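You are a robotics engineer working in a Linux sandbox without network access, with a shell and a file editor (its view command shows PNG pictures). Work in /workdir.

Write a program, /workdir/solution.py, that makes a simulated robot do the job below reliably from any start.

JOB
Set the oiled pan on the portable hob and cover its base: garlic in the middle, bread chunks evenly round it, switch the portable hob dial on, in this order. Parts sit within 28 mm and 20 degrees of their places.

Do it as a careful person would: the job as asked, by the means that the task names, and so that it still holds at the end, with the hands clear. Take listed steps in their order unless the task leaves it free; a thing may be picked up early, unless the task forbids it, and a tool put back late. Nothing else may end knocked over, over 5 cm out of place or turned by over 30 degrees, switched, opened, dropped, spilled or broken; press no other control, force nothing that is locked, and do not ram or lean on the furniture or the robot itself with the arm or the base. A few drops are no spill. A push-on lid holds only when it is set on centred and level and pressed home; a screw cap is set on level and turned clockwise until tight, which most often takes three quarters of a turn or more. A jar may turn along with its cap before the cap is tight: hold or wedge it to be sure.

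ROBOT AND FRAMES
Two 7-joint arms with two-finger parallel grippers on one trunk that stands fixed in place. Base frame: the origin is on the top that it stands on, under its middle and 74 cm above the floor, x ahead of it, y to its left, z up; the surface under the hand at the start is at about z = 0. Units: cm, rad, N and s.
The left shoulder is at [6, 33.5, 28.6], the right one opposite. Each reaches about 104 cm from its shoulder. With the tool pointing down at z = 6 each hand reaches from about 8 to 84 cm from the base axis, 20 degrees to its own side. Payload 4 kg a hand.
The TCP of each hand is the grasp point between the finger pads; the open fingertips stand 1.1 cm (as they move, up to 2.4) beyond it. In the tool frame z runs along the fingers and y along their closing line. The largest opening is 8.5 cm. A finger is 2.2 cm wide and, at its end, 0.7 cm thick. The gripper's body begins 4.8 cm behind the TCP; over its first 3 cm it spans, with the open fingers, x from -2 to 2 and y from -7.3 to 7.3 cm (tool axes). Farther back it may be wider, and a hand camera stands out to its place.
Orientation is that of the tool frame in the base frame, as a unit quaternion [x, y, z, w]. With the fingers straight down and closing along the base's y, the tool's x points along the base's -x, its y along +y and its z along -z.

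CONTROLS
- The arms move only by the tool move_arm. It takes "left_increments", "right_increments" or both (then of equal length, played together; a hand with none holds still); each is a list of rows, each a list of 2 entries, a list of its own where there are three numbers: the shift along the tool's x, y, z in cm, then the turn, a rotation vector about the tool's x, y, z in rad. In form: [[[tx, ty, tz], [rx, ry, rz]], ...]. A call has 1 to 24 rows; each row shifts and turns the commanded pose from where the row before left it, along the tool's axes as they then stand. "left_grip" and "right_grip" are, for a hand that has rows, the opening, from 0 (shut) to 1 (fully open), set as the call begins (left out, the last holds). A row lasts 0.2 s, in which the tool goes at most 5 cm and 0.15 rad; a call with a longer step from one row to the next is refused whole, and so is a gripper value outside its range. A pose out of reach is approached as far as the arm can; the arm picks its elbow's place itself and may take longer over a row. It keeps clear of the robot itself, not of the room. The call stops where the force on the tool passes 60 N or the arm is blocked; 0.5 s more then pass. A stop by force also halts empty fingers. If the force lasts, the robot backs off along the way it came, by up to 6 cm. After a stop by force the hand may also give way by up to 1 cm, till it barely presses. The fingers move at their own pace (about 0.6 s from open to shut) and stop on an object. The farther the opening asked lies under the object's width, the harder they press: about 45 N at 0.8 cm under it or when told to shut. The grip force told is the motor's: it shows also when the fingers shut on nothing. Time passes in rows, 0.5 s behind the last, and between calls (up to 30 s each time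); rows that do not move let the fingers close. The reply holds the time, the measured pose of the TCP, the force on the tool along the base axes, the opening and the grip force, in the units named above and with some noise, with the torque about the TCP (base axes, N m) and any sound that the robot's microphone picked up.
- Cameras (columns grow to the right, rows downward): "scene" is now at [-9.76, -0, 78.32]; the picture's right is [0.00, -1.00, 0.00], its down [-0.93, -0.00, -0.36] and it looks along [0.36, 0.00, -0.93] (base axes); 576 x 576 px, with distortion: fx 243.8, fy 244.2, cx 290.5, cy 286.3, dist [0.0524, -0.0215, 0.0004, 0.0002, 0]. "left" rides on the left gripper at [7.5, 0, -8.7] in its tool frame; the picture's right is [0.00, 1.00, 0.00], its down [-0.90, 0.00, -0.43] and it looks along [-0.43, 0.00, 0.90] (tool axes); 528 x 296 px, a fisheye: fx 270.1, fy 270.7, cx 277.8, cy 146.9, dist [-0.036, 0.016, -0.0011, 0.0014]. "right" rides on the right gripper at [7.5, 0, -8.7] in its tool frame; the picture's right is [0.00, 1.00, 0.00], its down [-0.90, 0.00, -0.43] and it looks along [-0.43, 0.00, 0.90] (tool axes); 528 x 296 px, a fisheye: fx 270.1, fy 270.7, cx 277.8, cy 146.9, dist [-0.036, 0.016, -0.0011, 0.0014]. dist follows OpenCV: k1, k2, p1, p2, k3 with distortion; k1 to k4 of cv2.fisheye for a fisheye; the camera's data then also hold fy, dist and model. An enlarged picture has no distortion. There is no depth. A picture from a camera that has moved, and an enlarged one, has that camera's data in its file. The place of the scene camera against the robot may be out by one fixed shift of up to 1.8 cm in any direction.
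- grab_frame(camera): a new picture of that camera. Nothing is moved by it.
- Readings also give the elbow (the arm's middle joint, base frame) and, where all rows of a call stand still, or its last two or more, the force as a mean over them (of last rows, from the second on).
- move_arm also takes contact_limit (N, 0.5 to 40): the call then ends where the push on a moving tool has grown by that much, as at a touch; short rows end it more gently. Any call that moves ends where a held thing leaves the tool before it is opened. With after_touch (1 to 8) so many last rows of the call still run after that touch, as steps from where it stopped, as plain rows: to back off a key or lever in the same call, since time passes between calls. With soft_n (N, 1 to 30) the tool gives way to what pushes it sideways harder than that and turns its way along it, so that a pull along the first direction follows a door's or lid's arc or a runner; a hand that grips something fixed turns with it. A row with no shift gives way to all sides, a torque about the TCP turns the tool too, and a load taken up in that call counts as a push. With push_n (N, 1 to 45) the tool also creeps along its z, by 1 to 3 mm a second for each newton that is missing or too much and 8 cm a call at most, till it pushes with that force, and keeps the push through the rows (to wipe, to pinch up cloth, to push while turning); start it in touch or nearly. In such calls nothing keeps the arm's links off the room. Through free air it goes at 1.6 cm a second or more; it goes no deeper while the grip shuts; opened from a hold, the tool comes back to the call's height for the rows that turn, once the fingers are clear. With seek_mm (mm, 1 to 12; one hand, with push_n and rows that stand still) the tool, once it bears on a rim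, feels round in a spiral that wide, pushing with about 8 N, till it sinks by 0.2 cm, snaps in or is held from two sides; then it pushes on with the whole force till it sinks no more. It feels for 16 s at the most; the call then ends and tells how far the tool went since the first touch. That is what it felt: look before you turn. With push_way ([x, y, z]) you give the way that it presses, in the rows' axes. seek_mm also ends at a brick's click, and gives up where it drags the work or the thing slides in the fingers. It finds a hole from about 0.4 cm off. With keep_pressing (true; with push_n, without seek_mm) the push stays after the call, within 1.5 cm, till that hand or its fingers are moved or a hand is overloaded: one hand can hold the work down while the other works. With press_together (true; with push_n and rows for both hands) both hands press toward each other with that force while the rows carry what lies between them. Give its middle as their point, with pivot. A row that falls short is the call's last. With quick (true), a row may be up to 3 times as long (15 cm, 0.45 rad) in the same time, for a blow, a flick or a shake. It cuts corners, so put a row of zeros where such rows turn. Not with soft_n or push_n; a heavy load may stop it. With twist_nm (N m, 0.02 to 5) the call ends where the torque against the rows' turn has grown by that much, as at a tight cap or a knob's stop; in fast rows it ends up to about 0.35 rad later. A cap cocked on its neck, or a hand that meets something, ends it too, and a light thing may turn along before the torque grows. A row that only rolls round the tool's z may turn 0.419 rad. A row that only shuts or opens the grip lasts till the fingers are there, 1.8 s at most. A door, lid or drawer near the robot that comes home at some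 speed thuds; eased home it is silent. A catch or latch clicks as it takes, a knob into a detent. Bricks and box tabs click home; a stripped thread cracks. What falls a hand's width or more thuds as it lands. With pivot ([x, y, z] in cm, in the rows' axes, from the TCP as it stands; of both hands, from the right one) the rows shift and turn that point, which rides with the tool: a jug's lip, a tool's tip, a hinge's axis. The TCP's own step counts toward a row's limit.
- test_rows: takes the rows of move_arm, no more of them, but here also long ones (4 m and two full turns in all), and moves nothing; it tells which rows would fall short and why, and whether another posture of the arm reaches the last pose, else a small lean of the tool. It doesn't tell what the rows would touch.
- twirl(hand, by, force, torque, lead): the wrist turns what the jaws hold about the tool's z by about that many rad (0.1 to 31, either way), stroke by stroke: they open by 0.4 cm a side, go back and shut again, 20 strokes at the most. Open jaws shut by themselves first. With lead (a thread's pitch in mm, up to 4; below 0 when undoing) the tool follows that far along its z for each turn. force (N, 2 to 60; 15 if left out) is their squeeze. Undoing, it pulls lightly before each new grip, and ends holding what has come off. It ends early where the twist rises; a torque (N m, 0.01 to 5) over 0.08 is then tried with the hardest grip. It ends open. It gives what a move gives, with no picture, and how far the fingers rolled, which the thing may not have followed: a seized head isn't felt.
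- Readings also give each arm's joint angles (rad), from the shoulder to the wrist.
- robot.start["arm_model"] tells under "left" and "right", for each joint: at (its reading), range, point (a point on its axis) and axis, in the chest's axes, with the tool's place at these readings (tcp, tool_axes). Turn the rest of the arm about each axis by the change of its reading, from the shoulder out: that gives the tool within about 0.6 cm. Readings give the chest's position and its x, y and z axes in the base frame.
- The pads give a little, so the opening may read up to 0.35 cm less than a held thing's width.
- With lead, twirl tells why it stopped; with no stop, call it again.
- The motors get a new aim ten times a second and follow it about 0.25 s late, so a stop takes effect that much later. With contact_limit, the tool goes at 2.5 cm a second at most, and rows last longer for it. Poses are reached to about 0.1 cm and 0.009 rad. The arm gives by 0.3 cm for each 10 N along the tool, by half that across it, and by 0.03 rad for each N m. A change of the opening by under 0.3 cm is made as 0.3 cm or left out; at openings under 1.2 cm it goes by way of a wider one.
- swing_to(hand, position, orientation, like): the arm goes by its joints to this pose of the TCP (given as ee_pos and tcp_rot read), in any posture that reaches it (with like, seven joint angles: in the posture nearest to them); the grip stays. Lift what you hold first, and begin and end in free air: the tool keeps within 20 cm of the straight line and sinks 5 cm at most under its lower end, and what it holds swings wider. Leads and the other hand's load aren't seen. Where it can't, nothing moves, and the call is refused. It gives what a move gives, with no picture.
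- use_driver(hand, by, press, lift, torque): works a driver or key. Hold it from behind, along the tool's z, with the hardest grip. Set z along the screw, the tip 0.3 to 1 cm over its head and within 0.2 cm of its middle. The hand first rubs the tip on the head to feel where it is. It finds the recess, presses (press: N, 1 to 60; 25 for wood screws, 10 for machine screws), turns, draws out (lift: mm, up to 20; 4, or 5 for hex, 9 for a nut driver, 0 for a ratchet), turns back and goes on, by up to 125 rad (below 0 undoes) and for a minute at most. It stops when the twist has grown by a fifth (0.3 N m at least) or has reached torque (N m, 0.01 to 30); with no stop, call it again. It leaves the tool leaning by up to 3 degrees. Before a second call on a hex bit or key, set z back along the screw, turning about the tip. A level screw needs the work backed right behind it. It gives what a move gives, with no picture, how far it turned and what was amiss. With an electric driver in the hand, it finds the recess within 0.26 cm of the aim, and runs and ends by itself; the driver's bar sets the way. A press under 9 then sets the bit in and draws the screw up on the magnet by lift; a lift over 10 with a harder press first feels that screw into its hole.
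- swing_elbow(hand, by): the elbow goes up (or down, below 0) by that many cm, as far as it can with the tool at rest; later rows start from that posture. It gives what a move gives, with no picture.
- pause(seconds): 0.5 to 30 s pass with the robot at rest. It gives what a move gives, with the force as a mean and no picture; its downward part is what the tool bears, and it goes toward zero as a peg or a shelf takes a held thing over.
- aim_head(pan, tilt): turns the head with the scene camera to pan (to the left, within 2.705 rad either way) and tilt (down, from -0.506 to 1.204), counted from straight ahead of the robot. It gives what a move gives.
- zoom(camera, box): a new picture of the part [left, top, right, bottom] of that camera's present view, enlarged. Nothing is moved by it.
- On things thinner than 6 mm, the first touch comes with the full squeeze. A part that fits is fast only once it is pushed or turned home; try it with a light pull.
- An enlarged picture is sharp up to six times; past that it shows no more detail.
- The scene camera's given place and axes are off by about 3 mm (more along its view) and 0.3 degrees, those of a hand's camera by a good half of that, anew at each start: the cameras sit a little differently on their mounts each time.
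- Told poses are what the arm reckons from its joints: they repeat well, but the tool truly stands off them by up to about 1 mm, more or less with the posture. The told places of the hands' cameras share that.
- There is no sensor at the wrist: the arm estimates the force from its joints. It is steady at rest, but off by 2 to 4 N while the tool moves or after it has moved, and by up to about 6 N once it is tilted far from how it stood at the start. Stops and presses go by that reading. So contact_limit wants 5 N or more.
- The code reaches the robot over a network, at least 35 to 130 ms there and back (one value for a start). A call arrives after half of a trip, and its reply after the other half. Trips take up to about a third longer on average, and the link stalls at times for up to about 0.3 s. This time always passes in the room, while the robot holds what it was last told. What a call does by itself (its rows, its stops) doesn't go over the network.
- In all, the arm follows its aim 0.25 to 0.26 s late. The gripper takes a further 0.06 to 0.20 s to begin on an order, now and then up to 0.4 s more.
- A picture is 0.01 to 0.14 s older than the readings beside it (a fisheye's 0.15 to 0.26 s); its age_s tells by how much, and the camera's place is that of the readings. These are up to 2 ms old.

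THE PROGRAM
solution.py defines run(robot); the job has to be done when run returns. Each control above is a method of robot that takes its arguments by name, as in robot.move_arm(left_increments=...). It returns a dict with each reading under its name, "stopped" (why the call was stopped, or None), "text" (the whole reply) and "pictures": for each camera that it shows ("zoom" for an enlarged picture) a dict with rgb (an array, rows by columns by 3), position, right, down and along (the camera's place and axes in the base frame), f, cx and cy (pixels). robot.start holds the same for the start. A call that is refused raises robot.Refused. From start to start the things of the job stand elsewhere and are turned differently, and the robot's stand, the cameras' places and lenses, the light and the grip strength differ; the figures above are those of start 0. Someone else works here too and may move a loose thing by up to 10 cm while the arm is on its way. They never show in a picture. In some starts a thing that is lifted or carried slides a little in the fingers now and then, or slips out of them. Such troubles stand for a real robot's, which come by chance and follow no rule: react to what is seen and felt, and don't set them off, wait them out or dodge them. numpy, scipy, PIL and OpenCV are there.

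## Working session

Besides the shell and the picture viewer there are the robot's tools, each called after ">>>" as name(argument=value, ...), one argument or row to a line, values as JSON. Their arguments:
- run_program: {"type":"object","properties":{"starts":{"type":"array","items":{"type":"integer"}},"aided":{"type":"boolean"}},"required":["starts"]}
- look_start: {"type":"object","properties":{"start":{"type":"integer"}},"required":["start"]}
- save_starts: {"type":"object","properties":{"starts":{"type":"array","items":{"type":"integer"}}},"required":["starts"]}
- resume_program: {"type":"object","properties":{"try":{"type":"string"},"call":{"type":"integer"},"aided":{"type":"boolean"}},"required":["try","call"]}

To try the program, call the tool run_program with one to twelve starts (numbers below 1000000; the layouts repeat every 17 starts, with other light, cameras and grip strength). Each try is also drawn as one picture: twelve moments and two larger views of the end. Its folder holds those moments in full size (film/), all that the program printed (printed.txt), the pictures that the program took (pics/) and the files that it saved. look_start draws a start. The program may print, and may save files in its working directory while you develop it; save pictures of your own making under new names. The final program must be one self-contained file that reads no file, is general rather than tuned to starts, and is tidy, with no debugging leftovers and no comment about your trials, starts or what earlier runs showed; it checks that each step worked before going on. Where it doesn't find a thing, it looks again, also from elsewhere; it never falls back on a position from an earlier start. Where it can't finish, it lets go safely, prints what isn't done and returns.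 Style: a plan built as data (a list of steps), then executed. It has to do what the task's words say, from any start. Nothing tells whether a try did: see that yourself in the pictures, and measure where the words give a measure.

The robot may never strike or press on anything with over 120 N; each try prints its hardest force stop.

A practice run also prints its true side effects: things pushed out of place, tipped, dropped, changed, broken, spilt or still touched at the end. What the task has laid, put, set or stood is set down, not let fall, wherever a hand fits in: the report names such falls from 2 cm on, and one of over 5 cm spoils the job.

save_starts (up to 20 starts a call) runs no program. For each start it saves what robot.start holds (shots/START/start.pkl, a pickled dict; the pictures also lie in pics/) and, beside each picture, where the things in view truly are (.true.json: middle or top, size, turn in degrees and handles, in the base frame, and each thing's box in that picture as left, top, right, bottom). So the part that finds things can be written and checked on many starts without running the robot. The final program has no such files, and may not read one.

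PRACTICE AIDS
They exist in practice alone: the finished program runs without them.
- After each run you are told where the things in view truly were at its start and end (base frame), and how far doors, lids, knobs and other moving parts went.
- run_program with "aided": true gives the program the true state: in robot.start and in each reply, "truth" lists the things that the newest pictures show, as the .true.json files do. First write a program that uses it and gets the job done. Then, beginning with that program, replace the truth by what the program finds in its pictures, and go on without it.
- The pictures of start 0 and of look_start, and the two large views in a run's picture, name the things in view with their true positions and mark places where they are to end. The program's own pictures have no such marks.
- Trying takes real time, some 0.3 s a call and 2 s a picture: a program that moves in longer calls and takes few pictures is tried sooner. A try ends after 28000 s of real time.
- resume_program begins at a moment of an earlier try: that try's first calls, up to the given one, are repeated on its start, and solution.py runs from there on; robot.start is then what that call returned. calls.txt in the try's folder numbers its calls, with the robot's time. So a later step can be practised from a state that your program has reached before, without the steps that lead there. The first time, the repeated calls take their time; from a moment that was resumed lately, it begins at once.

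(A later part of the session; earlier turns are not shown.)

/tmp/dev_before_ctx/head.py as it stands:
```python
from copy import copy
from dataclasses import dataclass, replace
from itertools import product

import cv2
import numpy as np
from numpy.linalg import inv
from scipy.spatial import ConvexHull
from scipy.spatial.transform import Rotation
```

>>> run_program(
  starts=[26,20,18,21,22,23],
  aided=true,
)

```text
start 26: the program ran to its end; ended at 872 s after 486 calls; force stops 0; side effects: none; picture: runs/038_start26/film.png
truly, at the start (base frame, cm): oiled pan middle [32.4, 30.7, 3.3], turned 64.0 degrees; garlic clove middle [49.2, -31.1, 0.9], turned -118.0 degrees; bread chunk middle [35.2, -27.7, 3.1], turned 90.0 degrees; bread chunk middle [21.9, -8.6, 1.5], turned -80.0 degrees; bread chunk middle [36.5, -12.6, 3.1], turned -8.0 degrees; bread chunk middle [23.0, -33.8, 1.5], turned -26.0 degrees; bread chunk middle [18.4, -22.5, 1.5], turned -40.0 degrees; bread chunk middle [27.8, -26.5, 3.1], turned 89.0 degrees; bread chunk middle [42.0, -37.1, 1.5], turned -65.0 degrees; bread chunk middle [42.8, -24.3, 3.1], turned -55.0 degrees; portable hob dial middle [23.8, 1.9, 6.3], turned to 0.0 degrees (shut 0.0, open 90.0); leaflet middle [62.4, -21.6, 13.3], turned -90.0 degrees; bread board middle [36.0, -20.2, 0.8], turned -92.0 degrees
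truly, at the end (base frame, cm): oiled pan middle [35.7, 13.8, 8.5], turned -150.0 degrees; garlic clove middle [39.2, 8.3, 6.6], turned -91.0 degrees; bread chunk middle [34.8, 13.0, 7.2], turned 136.0 degrees; bread chunk middle [43.3, 3.6, 7.2], turned -46.0 degrees; bread chunk middle [43.7, 12.8, 7.2], turned 46.0 degrees; bread chunk middle [34.6, 4.1, 7.2], turned -131.0 degrees; bread chunk middle [44.7, 8.3, 7.2], turned -1.0 degrees; bread chunk middle [39.3, 14.1, 7.2], turned 92.0 degrees; bread chunk middle [39.0, 2.8, 7.2], turned -90.0 degrees; bread chunk middle [34.0, 8.6, 7.2], turned 176.0 degrees; portable hob dial middle [23.8, 1.9, 6.3], turned to 90.0 degrees (shut 0.0, open 90.0); bread board middle [36.0, -20.2, 0.8], turned -92.0 degrees
truly, parts that move: portable hob dial turns from 0 (shut) to 90 (open) degrees: 0 at the start, 0 to 90 on the way, 90 at the end
   
lay a bread chunk in place 8: the fingers found no bread chunk
   
   
Done: the pan is on the hob with its base covered, and the hob is on.

start 20: the program ran to its end; ended at 1096 s after 512 calls; force stops 1, the hardest at 60 N; side effects: none; picture: runs/038_start20/film.png
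truly, at the start (base frame, cm): oiled pan middle [34.5, 46.7, 3.3], turned -133.0 degrees; garlic clove middle [23.1, -1.2, 0.8], turned 176.0 degrees; bread chunk middle [39.8, -30.7, 1.5], turned -115.0 degrees; bread chunk middle [24.1, -22.1, 3.1], turned 164.0 degrees; bread chunk middle [35.3, -7.5, 3.1], turned -6.0 degrees; bread chunk middle [49.7, -8.0, 2.0], turned 6.0 degrees; bread chunk middle [34.9, -22.7, 3.1], turned -4.0 degrees; bread chunk middle [19.1, -9.7, 1.5], turned -107.0 degrees; bread chunk middle [42.8, -14.9, 3.1], turned 91.0 degrees; bread chunk middle [32.1, -29.5, 1.5], turned -66.0 degrees; portable hob dial middle [23.8, 6.9, 6.3], turned to 0.0 degrees (shut 0.0, open 90.0); leaflet middle [62.4, -16.6, 13.3], turned -90.0 degrees; bread board middle [35.0, -15.1, 0.8], turned -90.0 degrees
truly, at the end (base frame, cm): oiled pan middle [35.3, 19.0, 8.5], turned -148.0 degrees; garlic clove middle [39.9, -19.1, 2.4], turned 166.0 degrees; bread chunk middle [39.8, -30.7, 1.5], turned -115.0 degrees; bread chunk middle [24.1, -22.1, 3.1], turned 164.0 degrees; bread chunk middle [35.3, -7.5, 3.1], turned -6.0 degrees; bread chunk middle [49.7, -8.0, 2.0], turned 6.0 degrees; bread chunk middle [34.9, -22.7, 3.1], turned -4.0 degrees; bread chunk middle [19.1, -9.7, 1.5], turned -107.0 degrees; bread chunk middle [43.7, -7.4, 3.1], turned 90.0 degrees; bread chunk middle [32.1, -29.5, 1.5], turned -66.0 degrees; portable hob dial middle [23.8, 6.9, 6.3], turned to 0.0 degrees (shut 0.0, open 90.0); bread board middle [35.0, -15.1, 0.8], turned -90.0 degrees
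truly, parts that move: portable hob dial turns from 0 (shut) to 90 (open) degrees: 0 at the start, 0 to 0 on the way, 0 at the end
   
lay a garlic clove in place 0: the fingers found no garlic clove
   
lay a garlic clove in place 0: a garlic clove is not where it was seen
   
lay a garlic clove in place 0: the right arm ended 6.4 cm and 1.63 rad short (None)
lay a garlic clove in place 0: the pan is not square on the ring
lay a garlic clove in place 0: the pan is not square on the ring
lay a garlic clove in place 0: the pan is not square on the ring
lay a garlic clove in place 0: the pan is not square on the ring
lay a garlic clove in place 0: the pan is not square on the ring
lay a garlic clove in place 0: the pan is not square on the ring
lay a garlic clove in place 0: the pan is not square on the ring
lay a garlic clove in place 0: the pan is not square on the ring
lay a garlic clove in place 0: the pan is not square on the ring
lay a garlic clove in place 0: the pan is not square on the ring
lay a garlic clove in place 0: the pan is not square on the ring
lay a garlic clove in place 0: the pan is not square on the ring
lay a garlic clove in place 0: the pan is not square on the ring
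lay a garlic clove in place 0: the pan is not square on the ring
Not done:

start 18: the program ran to its end; ended at 931 s after 516 calls; force stops 0; side effects: none; picture: runs/038_start18/film.png
truly, at the start (base frame, cm): oiled pan middle [34.7, 34.1, 3.3], turned -70.0 degrees; garlic clove middle [44.0, -13.5, 2.5], turned -6.0 degrees; bread chunk middle [33.0, -20.5, 3.1], turned -23.0 degrees; bread chunk middle [19.0, -12.6, 1.5], turned 0.0 degrees; bread chunk middle [35.6, -12.4, 3.1], turned -6.0 degrees; bread chunk middle [21.5, -34.0, 1.5], turned -66.0 degrees; bread chunk middle [32.2, -36.7, 1.5], turned 136.0 degrees; bread chunk middle [21.0, -19.4, 1.5], turned -107.0 degrees; bread chunk middle [43.1, -19.8, 3.1], turned 91.0 degrees; bread chunk middle [40.5, -34.7, 1.5], turned -66.0 degrees; portable hob dial middle [23.8, 1.9, 6.3], turned to 0.0 degrees (shut 0.0, open 90.0); leaflet middle [59.6, -26.4, 13.3], turned -88.0 degrees; bread board middle [35.3, -20.0, 0.8], turned -90.0 degrees
truly, at the end (base frame, cm): oiled pan middle [35.6, 14.0, 8.5], turned -148.0 degrees; garlic clove middle [39.0, 8.3, 6.6], turned -89.0 degrees; bread chunk middle [43.4, 13.0, 7.2], turned 45.0 degrees; bread chunk middle [44.7, 8.5, 7.2], turned 0.0 degrees; bread chunk middle [38.8, 13.6, 7.2], turned 90.0 degrees; bread chunk middle [34.4, 12.8, 7.2], turned 140.0 degrees; bread chunk middle [43.4, 4.0, 7.2], turned -40.0 degrees; bread chunk middle [34.6, 4.1, 7.2], turned -130.0 degrees; bread chunk middle [33.9, 8.4, 7.2], turned -179.0 degrees; bread chunk middle [39.1, 2.9, 7.2], turned -86.0 degrees; portable hob dial middle [23.8, 1.9, 6.3], turned to 90.0 degrees (shut 0.0, open 90.0); bread board middle [35.3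, -20.0, 0.8], turned -90.0 degrees
truly, parts that move: portable hob dial turns from 0 (shut) to 90 (open) degrees: 0 at the start, 0 to 90 on the way, 90 at the end
   
lay a bread chunk in place 1: the bread chunk has slipped
   
lay a bread chunk in place 5: the bread chunk has slipped
   
   
Done: the pan is on the hob with its base covered, and the hob is on.

start 21: the program ran to its end; ended at 912 s after 481 calls; force stops 0; side effects: none; picture: runs/038_start21/film.png
truly, at the start (base frame, cm): oiled pan middle [38.0, 36.0, 3.3], turned 60.0 degrees; garlic clove middle [21.0, -17.0, 0.9], turned 97.0 degrees; bread chunk middle [37.9, -7.2, 3.1], turned -143.0 degrees; bread chunk middle [23.8, -36.4, 1.5], turned 83.0 degrees; bread chunk middle [33.5, -36.5, 1.5], turned -89.0 degrees; bread chunk middle [40.8, -35.8, 1.5], turned -124.0 degrees; bread chunk middle [36.5, -26.3, 3.1], turned -9.0 degrees; bread chunk middle [31.5, -18.2, 3.1], turned -38.0 degrees; bread chunk middle [44.9, -19.1, 3.1], turned 86.0 degrees; bread chunk middle [26.2, -7.2, 3.1], turned 169.0 degrees; portable hob dial middle [23.8, 1.9, 6.3], turned to 0.0 degrees (shut 0.0, open 90.0); leaflet middle [62.5, -26.0, 13.3], turned -91.0 degrees; bread board middle [37.2, -18.6, 0.8], turned -94.0 degrees
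truly, at the end (base frame, cm): oiled pan middle [36.2, 14.5, 8.5], turned -151.0 degrees; garlic clove middle [39.5, 8.8, 6.6], turned -92.0 degrees; bread chunk middle [43.7, 3.8, 7.2], turned -48.0 degrees; bread chunk middle [39.8, 14.3, 7.2], turned 90.0 degrees; bread chunk middle [45.0, 8.4, 7.2], turned -3.0 degrees; bread chunk middle [44.3, 13.1, 7.2], turned 42.0 degrees; bread chunk middle [34.1, 9.2, 7.2], turned 178.0 degrees; bread chunk middle [35.8, 13.0, 7.2], turned 122.0 degrees; bread chunk middle [39.2, 3.9, 7.2], turned -95.0 degrees; bread chunk middle [34.8, 4.7, 7.2], turned -132.0 degrees; portable hob dial middle [23.8, 1.9, 6.3], turned to 88.6 degrees (shut 0.0, open 90.0); bread board middle [37.2, -18.6, 0.8], turned -94.0 degrees
truly, parts that move: portable hob dial turns from 0 (shut) to 90 (open) degrees: 0 at the start, 0 to 88.6 on the way, 88.6 at the end
   
lay a garlic clove in place 0: the fingers found no garlic clove
   
lay a bread chunk in place 6: the right arm ended 1.8 cm and 0.00 rad short (stopped in ro
   
   
Done: the pan is on the hob with its base covered, and the hob is on.

start 22: the program ran to its end; ended at 880 s after 509 calls; force stops 0; side effects: none; picture: runs/038_start22/film.png
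truly, at the start (base frame, cm): oiled pan middle [44.5, 51.3, 3.3], turned 154.0 degrees; garlic clove middle [19.2, -17.9, 0.9], turned 115.0 degrees; bread chunk middle [29.5, -21.4, 3.1], turned 65.0 degrees; bread chunk middle [35.9, -29.4, 1.5], turned -58.0 degrees; bread chunk middle [37.0, -7.3, 3.1], turned -7.0 degrees; bread chunk middle [27.7, -31.7, 1.5], turned 78.0 degrees; bread chunk middle [36.4, -22.5, 3.1], turned -6.0 degrees; bread chunk middle [44.5, -7.1, 3.1], turned -38.0 degrees; bread chunk middle [17.7, -11.9, 1.5], turned 5.0 degrees; bread chunk middle [48.3, -29.5, 1.5], turned 27.0 degrees; portable hob dial middle [23.8, 6.9, 6.3], turned to 0.0 degrees (shut 0.0, open 90.0); leaflet middle [62.4, -16.6, 13.3], turned -90.0 degrees; bread board middle [36.6, -14.9, 0.8], turned -91.0 degrees
truly, at the end (base frame, cm): oiled pan middle [35.7, 18.7, 8.5], turned -150.0 degrees; garlic clove middle [39.2, 13.1, 6.6], turned -90.0 degrees; bread chunk middle [33.8, 13.2, 7.2], turned -179.0 degrees; bread chunk middle [44.8, 13.0, 7.2], turned -6.0 degrees; bread chunk middle [34.8, 17.7, 7.2], turned 137.0 degrees; bread chunk middle [39.1, 7.7, 7.2], turned -78.0 degrees; bread chunk middle [43.7, 17.6, 7.2], turned 42.0 degrees; bread chunk middle [34.6, 8.8, 7.2], turned -134.0 degrees; bread chunk middle [43.6, 8.5, 7.2], turned -45.0 degrees; bread chunk middle [39.4, 18.6, 7.2], turned 91.0 degrees; portable hob dial middle [23.8, 6.9, 6.3], turned to 89.7 degrees (shut 0.0, open 90.0); bread board middle [36.6, -14.9, 0.8], turned -91.0 degrees
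truly, parts that move: portable hob dial turns from 0 (shut) to 90 (open) degrees: 0 at the start, 0 to 89.7 on the way, 89.7 at the end
   
lay a bread chunk in place 2: the right arm ended 37.4 cm and 1.49 rad short (stopped in r
   
lay a bread chunk in place 3: the right arm ended 3.6 cm and 0.00 rad short (stopped in ro
   
lay a bread chunk in place 7: the bread chunk has slipped
   
   
Done: the pan is on the hob with its base covered, and the hob is on.

start 23: the program ran to its end; ended at 705 s after 356 calls; force stops 0; side effects: none; picture: runs/038_start23/film.png
truly, at the start (base frame, cm): oiled pan middle [41.7, 39.6, 3.3], turned 94.0 degrees; garlic clove middle [30.0, -24.4, 2.5], turned 152.0 degrees; bread chunk middle [47.5, -24.0, 3.1], turned -44.0 degrees; bread chunk middle [30.3, -39.9, 3.1], turned -164.0 degrees; bread chunk middle [37.1, -21.7, 3.1], turned -5.0 degrees; bread chunk middle [28.1, -31.2, 3.1], turned -69.0 degrees; bread chunk middle [28.8, -46.7, 1.5], turned 16.0 degrees; bread chunk middle [42.0, -45.5, 1.5], turned 101.0 degrees; bread chunk middle [17.8, -37.1, 1.5], turned 135.0 degrees; bread chunk middle [19.2, -28.0, 1.5], turned -48.0 degrees; portable hob dial middle [23.8, -8.1, 6.3], turned to 0.0 degrees (shut 0.0, open 90.0); bread board middle [37.0, -29.3, 0.8], turned -89.0 degrees; leaflet middle [62.4, -31.6, 13.3], turned -90.0 degrees
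truly, at the end (base frame, cm): oiled pan middle [35.7, 3.7, 8.5], turned -150.0 degrees; garlic clove middle [39.1, -2.0, 6.6], turned -91.0 degrees; bread chunk middle [43.7, 2.4, 7.2], turned 48.0 degrees; bread chunk middle [39.0, -7.5, 7.2], turned -89.0 degrees; bread chunk middle [34.8, 2.6, 7.2], turned 134.0 degrees; bread chunk middle [39.1, 3.7, 7.2], turned 89.0 degrees; bread chunk middle [33.7, -1.8, 7.2], turned -177.0 degrees; bread chunk middle [34.6, -6.3, 7.2], turned -133.0 degrees; bread chunk middle [44.9, -2.1, 7.2], turned 1.0 degrees; bread chunk middle [43.3, -6.7, 7.2], turned -41.0 degrees; portable hob dial middle [23.8, -8.1, 6.3], turned to 88.8 degrees (shut 0.0, open 90.0); bread board middle [37.0, -29.3, 0.8], turned -89.0 degrees
truly, parts that move: portable hob dial turns from 0 (shut) to 90 (open) degrees: 0 at the start, 0 to 88.8 on the way, 88.8 at the end
   
   
Done: the pan is on the hob with its base covered, and the hob is on.
```

```bash
cd /workdir && cat runs/038_start20/log.txt | cut -c1-220 | head -150
```

```text
[34] look_at_dial [23.7, 6.98, 7.3] y46 t0 shift [0. 0. 0.] TRUE [23.8, 6.9, 6.3] yNone tNone 
[44] look_at_dial [23.79, 7.1, 7.3] y42 t0 shift [0. 0. 0.] TRUE [23.8, 6.9, 6.3] yNone tNone 
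[61] survey (26s) shift [ 0.02 -0.07  0.  ] hob [38.74, 13.54, 5.2] y0 t0 board [35.0, -14.85, 1.6] y0 t0 leaflet [52.8, -15.5, 0.0] y0 t27 call 30
[61] !!     b[39.9, -30.5, 1.5]y-114 | b[24.1, -22.0, 3.2]y161 | b[34.9, -22.5, 3.2]y-3 | b[42.6, -14.8, 3.2]y87 | b[35.3, -7.3, 3.2]y1 | b[19.2, -9.9, 2.2]y79 t27 | b[32.1, -29.4, 1.6]y-56 | b[49.4, -7.7, 2.2]y-17 t37 |
[102] measure_pan [39.6, 42.36, 0.0] y136 t0 TRUE [34.5, 46.7, 3.3] y-133.0 t0 
[130] lower_pan [38.87, 13.53, 5.2] y120 t0 
[145] measure_pan [38.74, 13.78, 5.2] y122 t0 TRUE [35.3, 19.0, 8.5] y-148.0 t0 
[169] examine [23.04, -1.09, 0.94] y178 t151 q0.95 p24 TRUE [23.1, -1.2, 0.8] y176.0 t151 
[205] glance True [23.05, -1.14, 0.94] y177 t151 q1.12 p25 TRUE [23.1, -1.2, 0.8] y176.0 t151 
[209] pick cost 1.5 w0.30 gap 0 slant 16 3.00>3.01/0.1 0.30>0.35/0.1 DRAG goal [17.04, -1.09, 0.94] y178 t151 call 75 
[235] examine [17.64, -0.79, 0.91] y159 t151 q0.99 p29 TRUE [17.8, -0.9, 0.8] y160.0 t151 
[252] glance True [17.62, -0.83, 0.91] y162 t151 q0.99 p30 TRUE [17.8, -0.9, 0.8] y160.0 t151 
[264] STOP row 3 (right hand): the force on the tool passed its limit at 60 N (th
[274] !! lay a garlic clove in place 0: the fingers found no garlic clove
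[287] measure_pan [38.74, 13.78, 5.2] y122 t0 TRUE [35.3, 19.0, 8.5] y-148.0 t0 
[307] survey (2s) shift [ 0.02 -0.07  0.  ] hob [38.74, 13.54, 5.2] y0 t0 board [35.0, -14.8, 1.6] y0 t0 leaflet [52.8, -15.5, 0.0] y0 t27 call 131
[307] !!     b[42.6, -14.8, 3.2]y87 | b[19.2, -9.9, 2.2]y79 t27 | b[39.9, -30.5, 1.5]y-114 | b[24.1, -22.0, 3.2]y161 | b[49.4, -7.7, 2.2]y-17 t37 | b[34.9, -22.5, 3.2]y-3 | b[35.3, -7.3, 3.2]y1 | b[32.1, -29.4, 1.6]y-56 
[324] examine [16.75, -0.58, 0.86] y176 t151 q1.07 p48 TRUE [16.8, -0.6, 0.8] y176.0 t151 
[348] glance True [16.77, -0.56, 0.86] y177 t151 q1.07 p49 TRUE [16.8, -0.6, 0.8] y176.0 t151 
[358] pick cost 17.1 w2.19 gap 0.7 slant 18 3.59>3.6/0.3 2.04>2.17/1.2 goal [41.0, -22.5, 2.69] y-47 t120 call 152 
[371] holds True F1.3 [41.05, -22.47, 7.77] y-47 t120 TRUE [41.0, -22.5, 7.7] y-48.0 t120 
[396] examine [40.08, -22.06, 2.51] y-8 t159 q1.10 p53 TRUE [40.1, -22.2, 2.4] y-8.0 t159 
[411] glance True [39.98, -22.03, 2.51] y-9 t159 q1.14 p54 TRUE [40.1, -22.2, 2.4] y-8.0 t159 
[426] pick cost 13.3 w2.13 gap 0.7 slant 26 2.23>2.24/0.0 1.68>1.78/1.5 goal [41.0, -22.5, 3.07] y-158 t72 call 184 
[437] holds True F1.1 [41.05, -22.48, 8.07] y-157 t72 TRUE [41.1, -22.4, 8.1] y-161.0 t76 
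[462] examine FAILED [41.04, -22.48, 3.12] y-157 t72 q-0.60 p58 TRUE [39.9, -19.3, 2.4] y164.0 t142
[462] !! lay a garlic clove in place 0: a garlic clove is not where it was seen
[473] measure_pan [38.66, 13.78, 5.2] y122 t0 TRUE [35.3, 19.0, 8.5] y-148.0 t0 
[491] survey (22s) shift [ 0.02 -0.07  0.  ] hob [38.74, 13.54, 5.2] y0 t0 board [35.0, -14.85, 1.6] y0 t0 leaflet [52.8, -15.5, 0.0] y0 t27 call 224
[491] !!     b[19.2, -9.9, 2.2]y79 t27 | b[24.1, -22.0, 3.2]y161 | b[39.9, -30.5, 1.5]y-114 | b[34.9, -22.5, 3.2]y-3 | b[35.3, -7.3, 3.2]y1 | b[49.4, -7.7, 2.2]y-17 t37 | b[32.1, -29.4, 1.6]y-56 | b[43.7, -7.3, 3.2]y90 |
[527] examine [39.82, -19.18, 2.61] y164 t150 q1.25 p76 TRUE [39.9, -19.3, 2.4] y164.0 t142 
[546] glance True [39.76, -19.22, 2.61] y164 t150 q1.25 p77 TRUE [39.9, -19.3, 2.4] y164.0 t142 
[555] pick cost 16.0 w2.19 gap 0.7 slant 24 3.59>3.6/0.0 2.04>2.13/2.2 goal [36.5, -15.0, 3.16] y5 t112 call 242 
[559] !! lay a garlic clove in place 0: the right arm ended 6.4 cm and 1.63 rad short (None)
[560] holds True F2.1 [30.66, -19.21, 8.96] y115 t140 TRUE [30.6, -19.2, 8.8] y117.0 t137 
[569] holds True F2.1 [39.8, -19.29, 7.76] y163 t150 TRUE [39.8, -19.3, 7.6] y165.0 t143 
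[588] measure_pan NONE 
[613] measure_pan [39.05, 13.59, 5.2] y122 t0 TRUE [35.3, 19.0, 8.5] y-148.0 t0 
[626] measure_pan NONE 
[626] !! lay a garlic clove in place 0: the pan is not square on the ring
[627] measure_pan NONE 
[649] measure_pan [39.05, 13.59, 5.2] y122 t0 TRUE [35.3, 19.0, 8.5] y-148.0 t0 
[660] measure_pan NONE 
[660] !! lay a garlic clove in place 0: the pan is not square on the ring
[662] measure_pan NONE 
[685] measure_pan [39.05, 13.59, 5.2] y122 t0 TRUE [35.3, 19.0, 8.5] y-148.0 t0 
[697] measure_pan NONE 
[697] !! lay a garlic clove in place 0: the pan is not square on the ring
[699] measure_pan NONE 
[720] measure_pan [39.05, 13.59, 5.2] y122 t0 TRUE [35.3, 19.0, 8.5] y-148.0 t0 
[732] measure_pan NONE 
[732] !! lay a garlic clove in place 0: the pan is not square on the ring
[734] measure_pan NONE 
[755] measure_pan [39.05, 13.59, 5.2] y122 t0 TRUE [35.3, 19.0, 8.5] y-148.0 t0 
[767] measure_pan NONE 
[767] !! lay a garlic clove in place 0: the pan is not square on the ring
[768] measure_pan NONE 
[791] measure_pan [39.05, 13.59, 5.2] y122 t0 TRUE [35.3, 19.0, 8.5] y-148.0 t0 
[802] measure_pan NONE 
[802] !! lay a garlic clove in place 0: the pan is not square on the ring
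[804] measure_pan NONE 
[826] measure_pan [39.05, 13.59, 5.2] y122 t0 TRUE [35.3, 19.0, 8.5] y-148.0 t0 
[838] measure_pan NONE 
[838] !! lay a garlic clove in place 0: the pan is not square on the ring
[840] measure_pan NONE 
[862] measure_pan [39.05, 13.59, 5.2] y122 t0 TRUE [35.3, 19.0, 8.5] y-148.0 t0 
[874] measure_pan NONE 
[874] !! lay a garlic clove in place 0: the pan is not square on the ring
[876] measure_pan NONE 
[899] measure_pan [39.05, 13.57, 5.2] y122 t0 TRUE [35.3, 19.0, 8.5] y-148.0 t0 
[910] measure_pan NONE 
[910] !! lay a garlic clove in place 0: the pan is not square on the ring
[912] measure_pan NONE 
[934] measure_pan [39.05, 13.59, 5.2] y122 t0 TRUE [35.3, 19.0, 8.5] y-148.0 t0 
[946] measure_pan NONE 
[946] !! lay a garlic clove in place 0: the pan is not square on the ring
[947] measure_pan NONE 
[970] measure_pan [39.05, 13.59, 5.2] y122 t0 TRUE [35.3, 19.0, 8.5] y-148.0 t0 
[981] measure_pan NONE 
[981] !! lay a garlic clove in place 0: the pan is not square on the ring
[983] measure_pan NONE 
[1005] measure_pan [39.05, 13.59, 5.2] y122 t0 TRUE [35.3, 19.0, 8.5] y-148.0 t0 
[1017] measure_pan NONE 
[1017] !! lay a garlic clove in place 0: the pan is not square on the ring
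[1019] measure_pan NONE 
[1042] measure_pan [39.05, 13.59, 5.2] y122 t0 TRUE [35.3, 19.0, 8.5] y-148.0 t0 
[1053] measure_pan NONE 
[1053] !! lay a garlic clove in place 0: the pan is not square on the ring
[1055] measure_pan NONE 
[1078] measure_pan [39.05, 13.59, 5.2] y122 t0 TRUE [35.3, 19.0, 8.5] y-148.0 t0 
[1089] measure_pan NONE 
[1089] !! lay a garlic clove in place 0: the pan is not square on the ring
[1096] !! Not done: lay a garlic clove in place 0; lay a bread chunk in place 1; lay a bread chunk in place 2; lay a bread chunk in place 3; lay a bread chunk in place 4; lay a bread chunk in place 5; lay a bread chunk i
[1096] END real 900 cpu 154 pics 133 calls 512
```

```bash
cd /workdir && wc -l dev/p*.py dev/head.py && cat dev/head.py dev/p0_sizes.py dev/p2_arm.py
```

```text
   15 dev/p0_sizes.py
  164 dev/p1_geom.py
  228 dev/p2_arm.py
   50 dev/p3_shapes.py
  108 dev/p4_fit.py
  106 dev/p5_scene.py
  221 dev/p6_parts.py
  361 dev/p7_room.py
  454 dev/p8_job.py
   20 dev/pk.py
   10 dev/head.py
 1737 total
from contextlib import suppress
from copy import copy
from dataclasses import dataclass
from itertools import product

import cv2
import numpy as np
from numpy.linalg import inv
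from scipy.spatial import ConvexHull
from scipy.spatial.transform import Rotation


# ------------------------------------------------------------------ the things' sizes (cm), and the leaflet's picture

HOB_TOP, RING_RADIUS = 5.2, 9.2
HOB_CORNERS = (-17.95, -13.45, -HOB_TOP), (12.95, 13.45, 0)
DIAL, DIAL_RADIUS = np.array([-15, -6.5, 2.1]), 1.6
DIAL_OFF, DIAL_ON = np.radians(45), np.radians(-45)
PAN_FLOOR, OIL_RADIUS, RIM_RADIUS, RIM_HEIGHT, WALL_LEAN = 0.5, 8.7, 10.65, 4.5, 0.33
HANDLE, HANDLE_RADIUS = np.array([[12.5, 0, 3.9], [23.6, 0, 5.4]]), 1.1
BOARD_TOP, BOARD_HALF = 1.6, 12
LEAFLET_HALF, LEAFLET_LENGTH, LEAFLET_LEAN = 21, 30, 0.47

HANDLE_HEADING, GARLIC_HEADING = np.radians(120), np.radians(-90)
BREAD_PLACES = [(5.55, turn) for turn in (0, 90, 180, 270)] + [(6.3, turn) for turn in (45, 135, 225, 315)]


# ------------------------------------------------------------------ the arms

FULL_OPENING, SHUT, FAINT_SQUEEZE = 8.5, 0.3, 0.25
PAD_HALF_WIDTH, PAD_THICKNESS, PAD_LENGTH = 1.1, 0.75, 3.75
JOINT_RESERVES = np.array([0.3, 0.3, 0.05, 0.9, 0.1, 0.2])
OPEN_SPACE = np.array([48, 0, 0])
STILL = [[0, 0, 0], [0, 0, 0]]

# The hand as balls (x, y, z, radius): a finger, counted from its pad's face and tip, and the rest in the tool frame.
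PAD = np.array([(x, y, -up, 0) for x in (-PAD_HALF_WIDTH, 0, PAD_HALF_WIDTH) for y in (0, PAD_THICKNESS)
                for up in np.linspace(0, 0.75 * PAD_LENGTH, 4)])
FINGER = np.vstack([PAD, [(0, 2.0, -6.0, 1.5)], [(side * (0.73 + 0.62 * share), 1.4 + 1.95 * share, -0.65 - 4.2 * share, 0)
                                                 for side in (-1, 0, 1) for share in np.linspace(0, 1, 7)]])
PALM = np.array([(x, side * y, z, radius) for side in (-1, 1)
                 for x, y, z, radius in [(0, 5.3, -5.5, 1.6), (0, 5.7, -7.6, 1.6), (0, 2.0, -6.8, 2.1), (5.0, 2.5, -16, 3.3)]]
                + [(0, 0, -6.8, 2.1), (-4.3, 0, -10.5, 2.7), (8.2, 0, -10, 2.7), (0, 0, -12, 4.2), (0, 0, -16, 4.2),
                   (0, 0, -21, 4.8), (0, 0, -26, 4.8), (0, 0, -31, 5.5)])


def fingertip(opening):
    """How far the fingertips stand beyond the TCP; they swing on links."""
    return np.sqrt(5.75 ** 2 - (opening / 2 - 0.57) ** 2) - 3.3


def hand_balls(opening, gap=0.0):
    """The hand in the tool frame for one or many openings, each finger moved out by a further gap."""
    opening = np.asarray(opening, float)
    finger = FINGER + np.stack([0 * opening, opening / 2 + gap, fingertip(opening), 0 * opening], -1)[..., None, :]
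    return np.concatenate([finger, finger * [1, -1, 1, 1], np.broadcast_to(PALM, (*opening.shape, *PALM.shape))], -2)


def eased(count):
    """Shares of a way, for rows that start and end gently."""
    pace = np.minimum(1, np.minimum(np.arange(count) + 1, count - np.arange(count)) / 2.5)
    return np.cumsum(pace) / pace.sum()


def line(start, goal, step=2.5, turn_step=0.12):
    far, turn = apart(start, goal)
    return [between(start, goal, share) for share in eased(int(max(far / step, turn / turn_step)) + 2)]


class Arm:
    """One arm: its reach with the elbow upright, its moves, its fingers and its camera."""

    def __init__(self, robot, side):
        self.robot, self.side, self.reply = robot, side, robot.start
        model = robot.start["arm_model"][side]
        shoulder, elbow, wrist = (np.array(model["point"][i]) for i in (1, 3, 5))
        self.foot = np.add(robot.start["chest position"], model["point"][0])
        self.shoulder = np.array([*self.foot[:2], robot.start["chest position"][2] + shoulder[2]])
        self.upper, self.fore, self.hand = length(elbow - shoulder), length(wrist - elbow), length(model["tcp"] - wrist)
        self.sense = np.sign(model["axis"][0][2])
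        self.limits = np.array(model["range"])[[0, 1, 3, 4, 5, 6], 1]
        self.lens = Picture(robot.start["pictures"][side])
        self.mount = inv(self.pose) @ pose(self.lens.eye, self.lens.axes.T)
        self.lens_shift = np.zeros(3)

    def reading(self, name):
        return np.array(self.reply[f"{self.side}_{name}"], float)

    @property
    def pose(self):
        return pose(self.reading("ee_pos"), Rotation.from_quat(self.reading("tcp_rot")).as_matrix())

    @property
    def opening(self):
        return float(self.reading("width"))

    def squeeze(self):
        """The grip force. One reading is noisy, so a faint one is taken twice more."""
        readings = [self.reading("grasp_force")]
        while 0.1 < max(readings) < 3 and len(readings) < 3:
            self.order([STILL])
            readings.append(self.reading("grasp_force"))
        return float(np.mean(readings))

    def solid(self):
        joints = [self.pose[:3, 3], backed(self.pose, self.hand)[:3, 3], self.reading("elbow"), self.shoulder]
        return lambda points: np.min([off_segment(points, a, b) - radius
                                      for a, b, radius in zip(joints, joints[1:], (10, 6, 6))], axis=0)

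    def angles(self, tools):
        """The six angles that give tool poses with the elbow upright."""
        x, y, z = np.moveaxis(backed(tools, self.hand)[..., :3, 3] - self.shoulder, -1, 0)
        bend = np.arccos(np.clip((x * x + y * y + z * z - self.upper ** 2 - self.fore ** 2) / (2 * self.upper * self.fore), -1, 1))
        lean = np.arctan2(np.hypot(x, y), z) - np.arctan2(self.fore * np.sin(bend), self.upper + self.fore * np.cos(bend))
        swing = np.arctan2(y, x)
        rest = spin(1, -lean - bend) @ spin(2, -swing) @ tools
        return np.stack([swing, lean, bend, np.arctan2(rest[..., 1, 2], rest[..., 0, 2]), tilt_of(rest),
                         np.arctan2(-rest[..., 2, 1], rest[..., 2, 0])], -1)

    def tool_at(self, angles):
        swing, lean, bend, twist, nod, roll = np.moveaxis(angles, -1, 0)
        wrist = pose(self.shoulder) @ spin(2, swing) @ spin(1, lean) @ pose(self.upper * UP) @ spin(1, bend) @ pose(self.fore * UP)
        return wrist @ spin(2, twist) @ spin(1, nod) @ spin(2, roll + np.pi) @ pose(self.hand * UP)

    def reaches(self, paths, reserve=1.0):
        """Whether the arm can pass through each path, a row of poses that lie close together, with its wrist before the trunk."""
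        angles = self.angles(np.asarray(paths))
        return ((np.abs(angles) < self.limits - reserve * JOINT_RESERVES).all((-1, -2))
                & (np.sign(self.foot[1]) * angles[..., 0] > 0.2 * reserve - np.pi / 2).all(-1)
                & (angles[..., [2, 4]] > 0.3 * reserve).all((-1, -2)) & (np.abs(np.diff(angles, axis=-2)) < 2).all((-1, -2)))

    def arc(self, start, goal, bulge=0.0, step=3.5):
        """Poses from start to goal with all joints turning evenly, so that none runs into its stop; it may bulge into open space."""
        first, last = self.angles(start), self.angles(goal)
        inward = (OPEN_SPACE - (start + goal)[:3, 3] / 2) * [1, 1, 0]

        def at(shares):
            return pose(np.outer(bulge * np.sin(np.pi * shares), inward / length(inward))) @ self.tool_at(first + np.outer(shares, last - first))

        rough = at(np.linspace(0, 1, 11))
        far, turn = 10 * np.max([apart(a, b) for a, b in zip(rough, rough[1:])], axis=0)
        return [*at(eased(int(max(far / step, turn / 0.135)) + 3)[:-1]), goal]

    def route(self, goal, solids, balls):
        """A path to a pose that strays no more than it must to keep the balls clear; only near its ends may it be tight."""
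        start = self.pose
        ends = np.array([start, goal])
        gaps = clearance(solids, carry_balls(ends, balls))
        heights = 0, 3, 7, 12, 20, 28
        for margin, (up, down, bulge) in product((2.5, 1.2), sorted(product(heights, heights, (0, 4, 9, 15)), key=sum)):
            first, last = raised(start, up), raised(goal, down)
            path = np.array((line(start, first) if up else []) + self.arc(first, last, bulge) + (line(last, goal) if down else []))
            aways = length(path[:, None, :3, 3] - ends[:, :3, 3])
            if (self.reaches(path, 0.4) and
                    (clearance(solids, carry_balls(path, balls)) >= np.minimum(margin, (gaps - 0.3 + 0.2 * aways).min(1))).all()):
                return list(path)
        raise Trouble(f"the {self.side} arm has no free way")

    def order(self, rows, **options):
        self.reply = self.robot.move_arm(**{f"{self.side}_increments": rows}, **options)

    def follow(self, path, slack=0.6, **options):
        """Move through the poses and come to rest on the last. A stop counts as arriving if it is within the slack."""
        steps = [inv(a) @ b for a, b in zip([self.pose] + path, path)]
        rows = [[step[:3, 3].tolist(), Rotation.from_matrix(step[:3, :3]).as_rotvec().tolist()] for step in steps] + [STILL]
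        for first in range(0, len(rows), 24):
            self.order(rows[first:first + 24], **options)
            if self.reply["stopped"]:
                break
        far, turn = apart(self.pose, path[-1])
        if max(far, 7 * turn) > slack:
            raise Trouble(f"the {self.side} arm ended {far:.1f} cm and {turn:.2f} rad short ({self.reply['stopped']})")

    def slide(self, goal, step=2.5, **options):
        self.follow(line(self.pose, goal, step), **options)

    def swing(self, goal):
        """Go to a pose in free air by the joints, ending with the elbow upright."""
        swing, lean, bend, twist, nod, roll = self.angles(goal)
        like = [self.sense * swing, lean, 0, bend, -self.sense * twist, nod, -self.sense * roll]
        self.reply = self.robot.swing_to(hand=self.side, position=goal[:3, 3].tolist(), like=[float(q) for q in like],
                                         orientation=Rotation.from_matrix(goal[:3, :3]).as_quat().tolist())

    def lift_elbow(self):
        """Bring the elbow upright again where it has drifted aside."""
        if abs(self.reading("joint angles")[2]) > 0.5:
            self.reply = self.robot.swing_elbow(hand=self.side, by=30)

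    def grip(self, opening):
        """Set the fingers and wait until they have come to rest."""
        order = {f"{self.side}_grip": float(np.clip(opening / FULL_OPENING, 0, 1))}
        self.order([STILL] * 3, **order)
        for _ in range(5):
            before = self.opening
            if abs(before - opening) < 0.1:
                break
            self.order([STILL] * 2, **order if abs(before - opening) > 0.4 else {})
            if abs(self.opening - before) < 0.05 and not self.reply["stopped"]:
                break

    def close_gently(self, width, force):
        """Close on a soft thing of about this width until it presses back with the force; tells whether it does.

        The fingers make no short moves, so each short step begins by opening them."""
        opening = width - 0.15
        while opening > 0.6 * width:
            if self.opening < opening + 0.4:
                self.grip(opening + 0.55)
            self.grip(opening)
            felt = self.squeeze()
            if felt > force:
                return True
            opening -= 0.08 if felt > FAINT_SQUEEZE else 0.15
        return False

    def taken(self, data):
        picture = Picture(data)
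        picture.eye += self.pose[:3, :3] @ self.lens_shift
        return picture

    def look(self):
        return self.taken(self.robot.grab_frame(camera=self.side)["pictures"][self.side])

    def zoom(self, box):
        return self.taken(self.robot.zoom(camera=self.side, box=[int(round(edge)) for edge in box])["pictures"]["zoom"])

    def pixel_of(self, point):
        """Where a point given in the tool frame shows in this hand's camera."""
        return self.lens.pixels((inv(self.mount) @ [*point, 1])[:3] @ self.lens.axes + self.lens.eye)

    def look_wide(self):
        """The part of the view that lies above the open fingers."""
        picture = self.look()
        picture.rgb = picture.rgb[:int(self.pixel_of([PAD_HALF_WIDTH, 0, fingertip(FULL_OPENING)])[1]) - 8]
        return picture

    def look_sharp(self):
        """The middle of the wide view, enlarged."""
        middle, bottom = self.pixel_of([PAD_HALF_WIDTH, 0, fingertip(FULL_OPENING)])
        return self.zoom([middle - 0.47 * self.lens.focal[0], 0, middle + 0.47 * self.lens.focal[0], bottom - 8])

    def look_closely(self, point, radius):
        """An enlarged picture of what lies within a radius of a point."""
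        local = (inv(self.pose) @ [*point, 1])[:3]
        half, size = self.lens.focal[0] * radius / length(local - self.mount[:3, 3]), np.array(self.lens.rgb.shape[1::-1])
        middle = np.clip(self.pixel_of(local), half, size - half)
        return self.zoom([*np.maximum(middle - half, 0), *np.minimum(middle + half, size)])

    def aimed_at(self, point, distance, yaw=0.0, pitch=0.25):
        """The tool pose whose camera has the point at a distance, in the part of its view above the fingers."""
        tool = downward((0, 0, 0), yaw, pitch)
        camera = tool @ self.mount @ spin(0, 0.2) @ pose(distance * UP)
        return pose(point - camera[:3, 3]) @ tool
```

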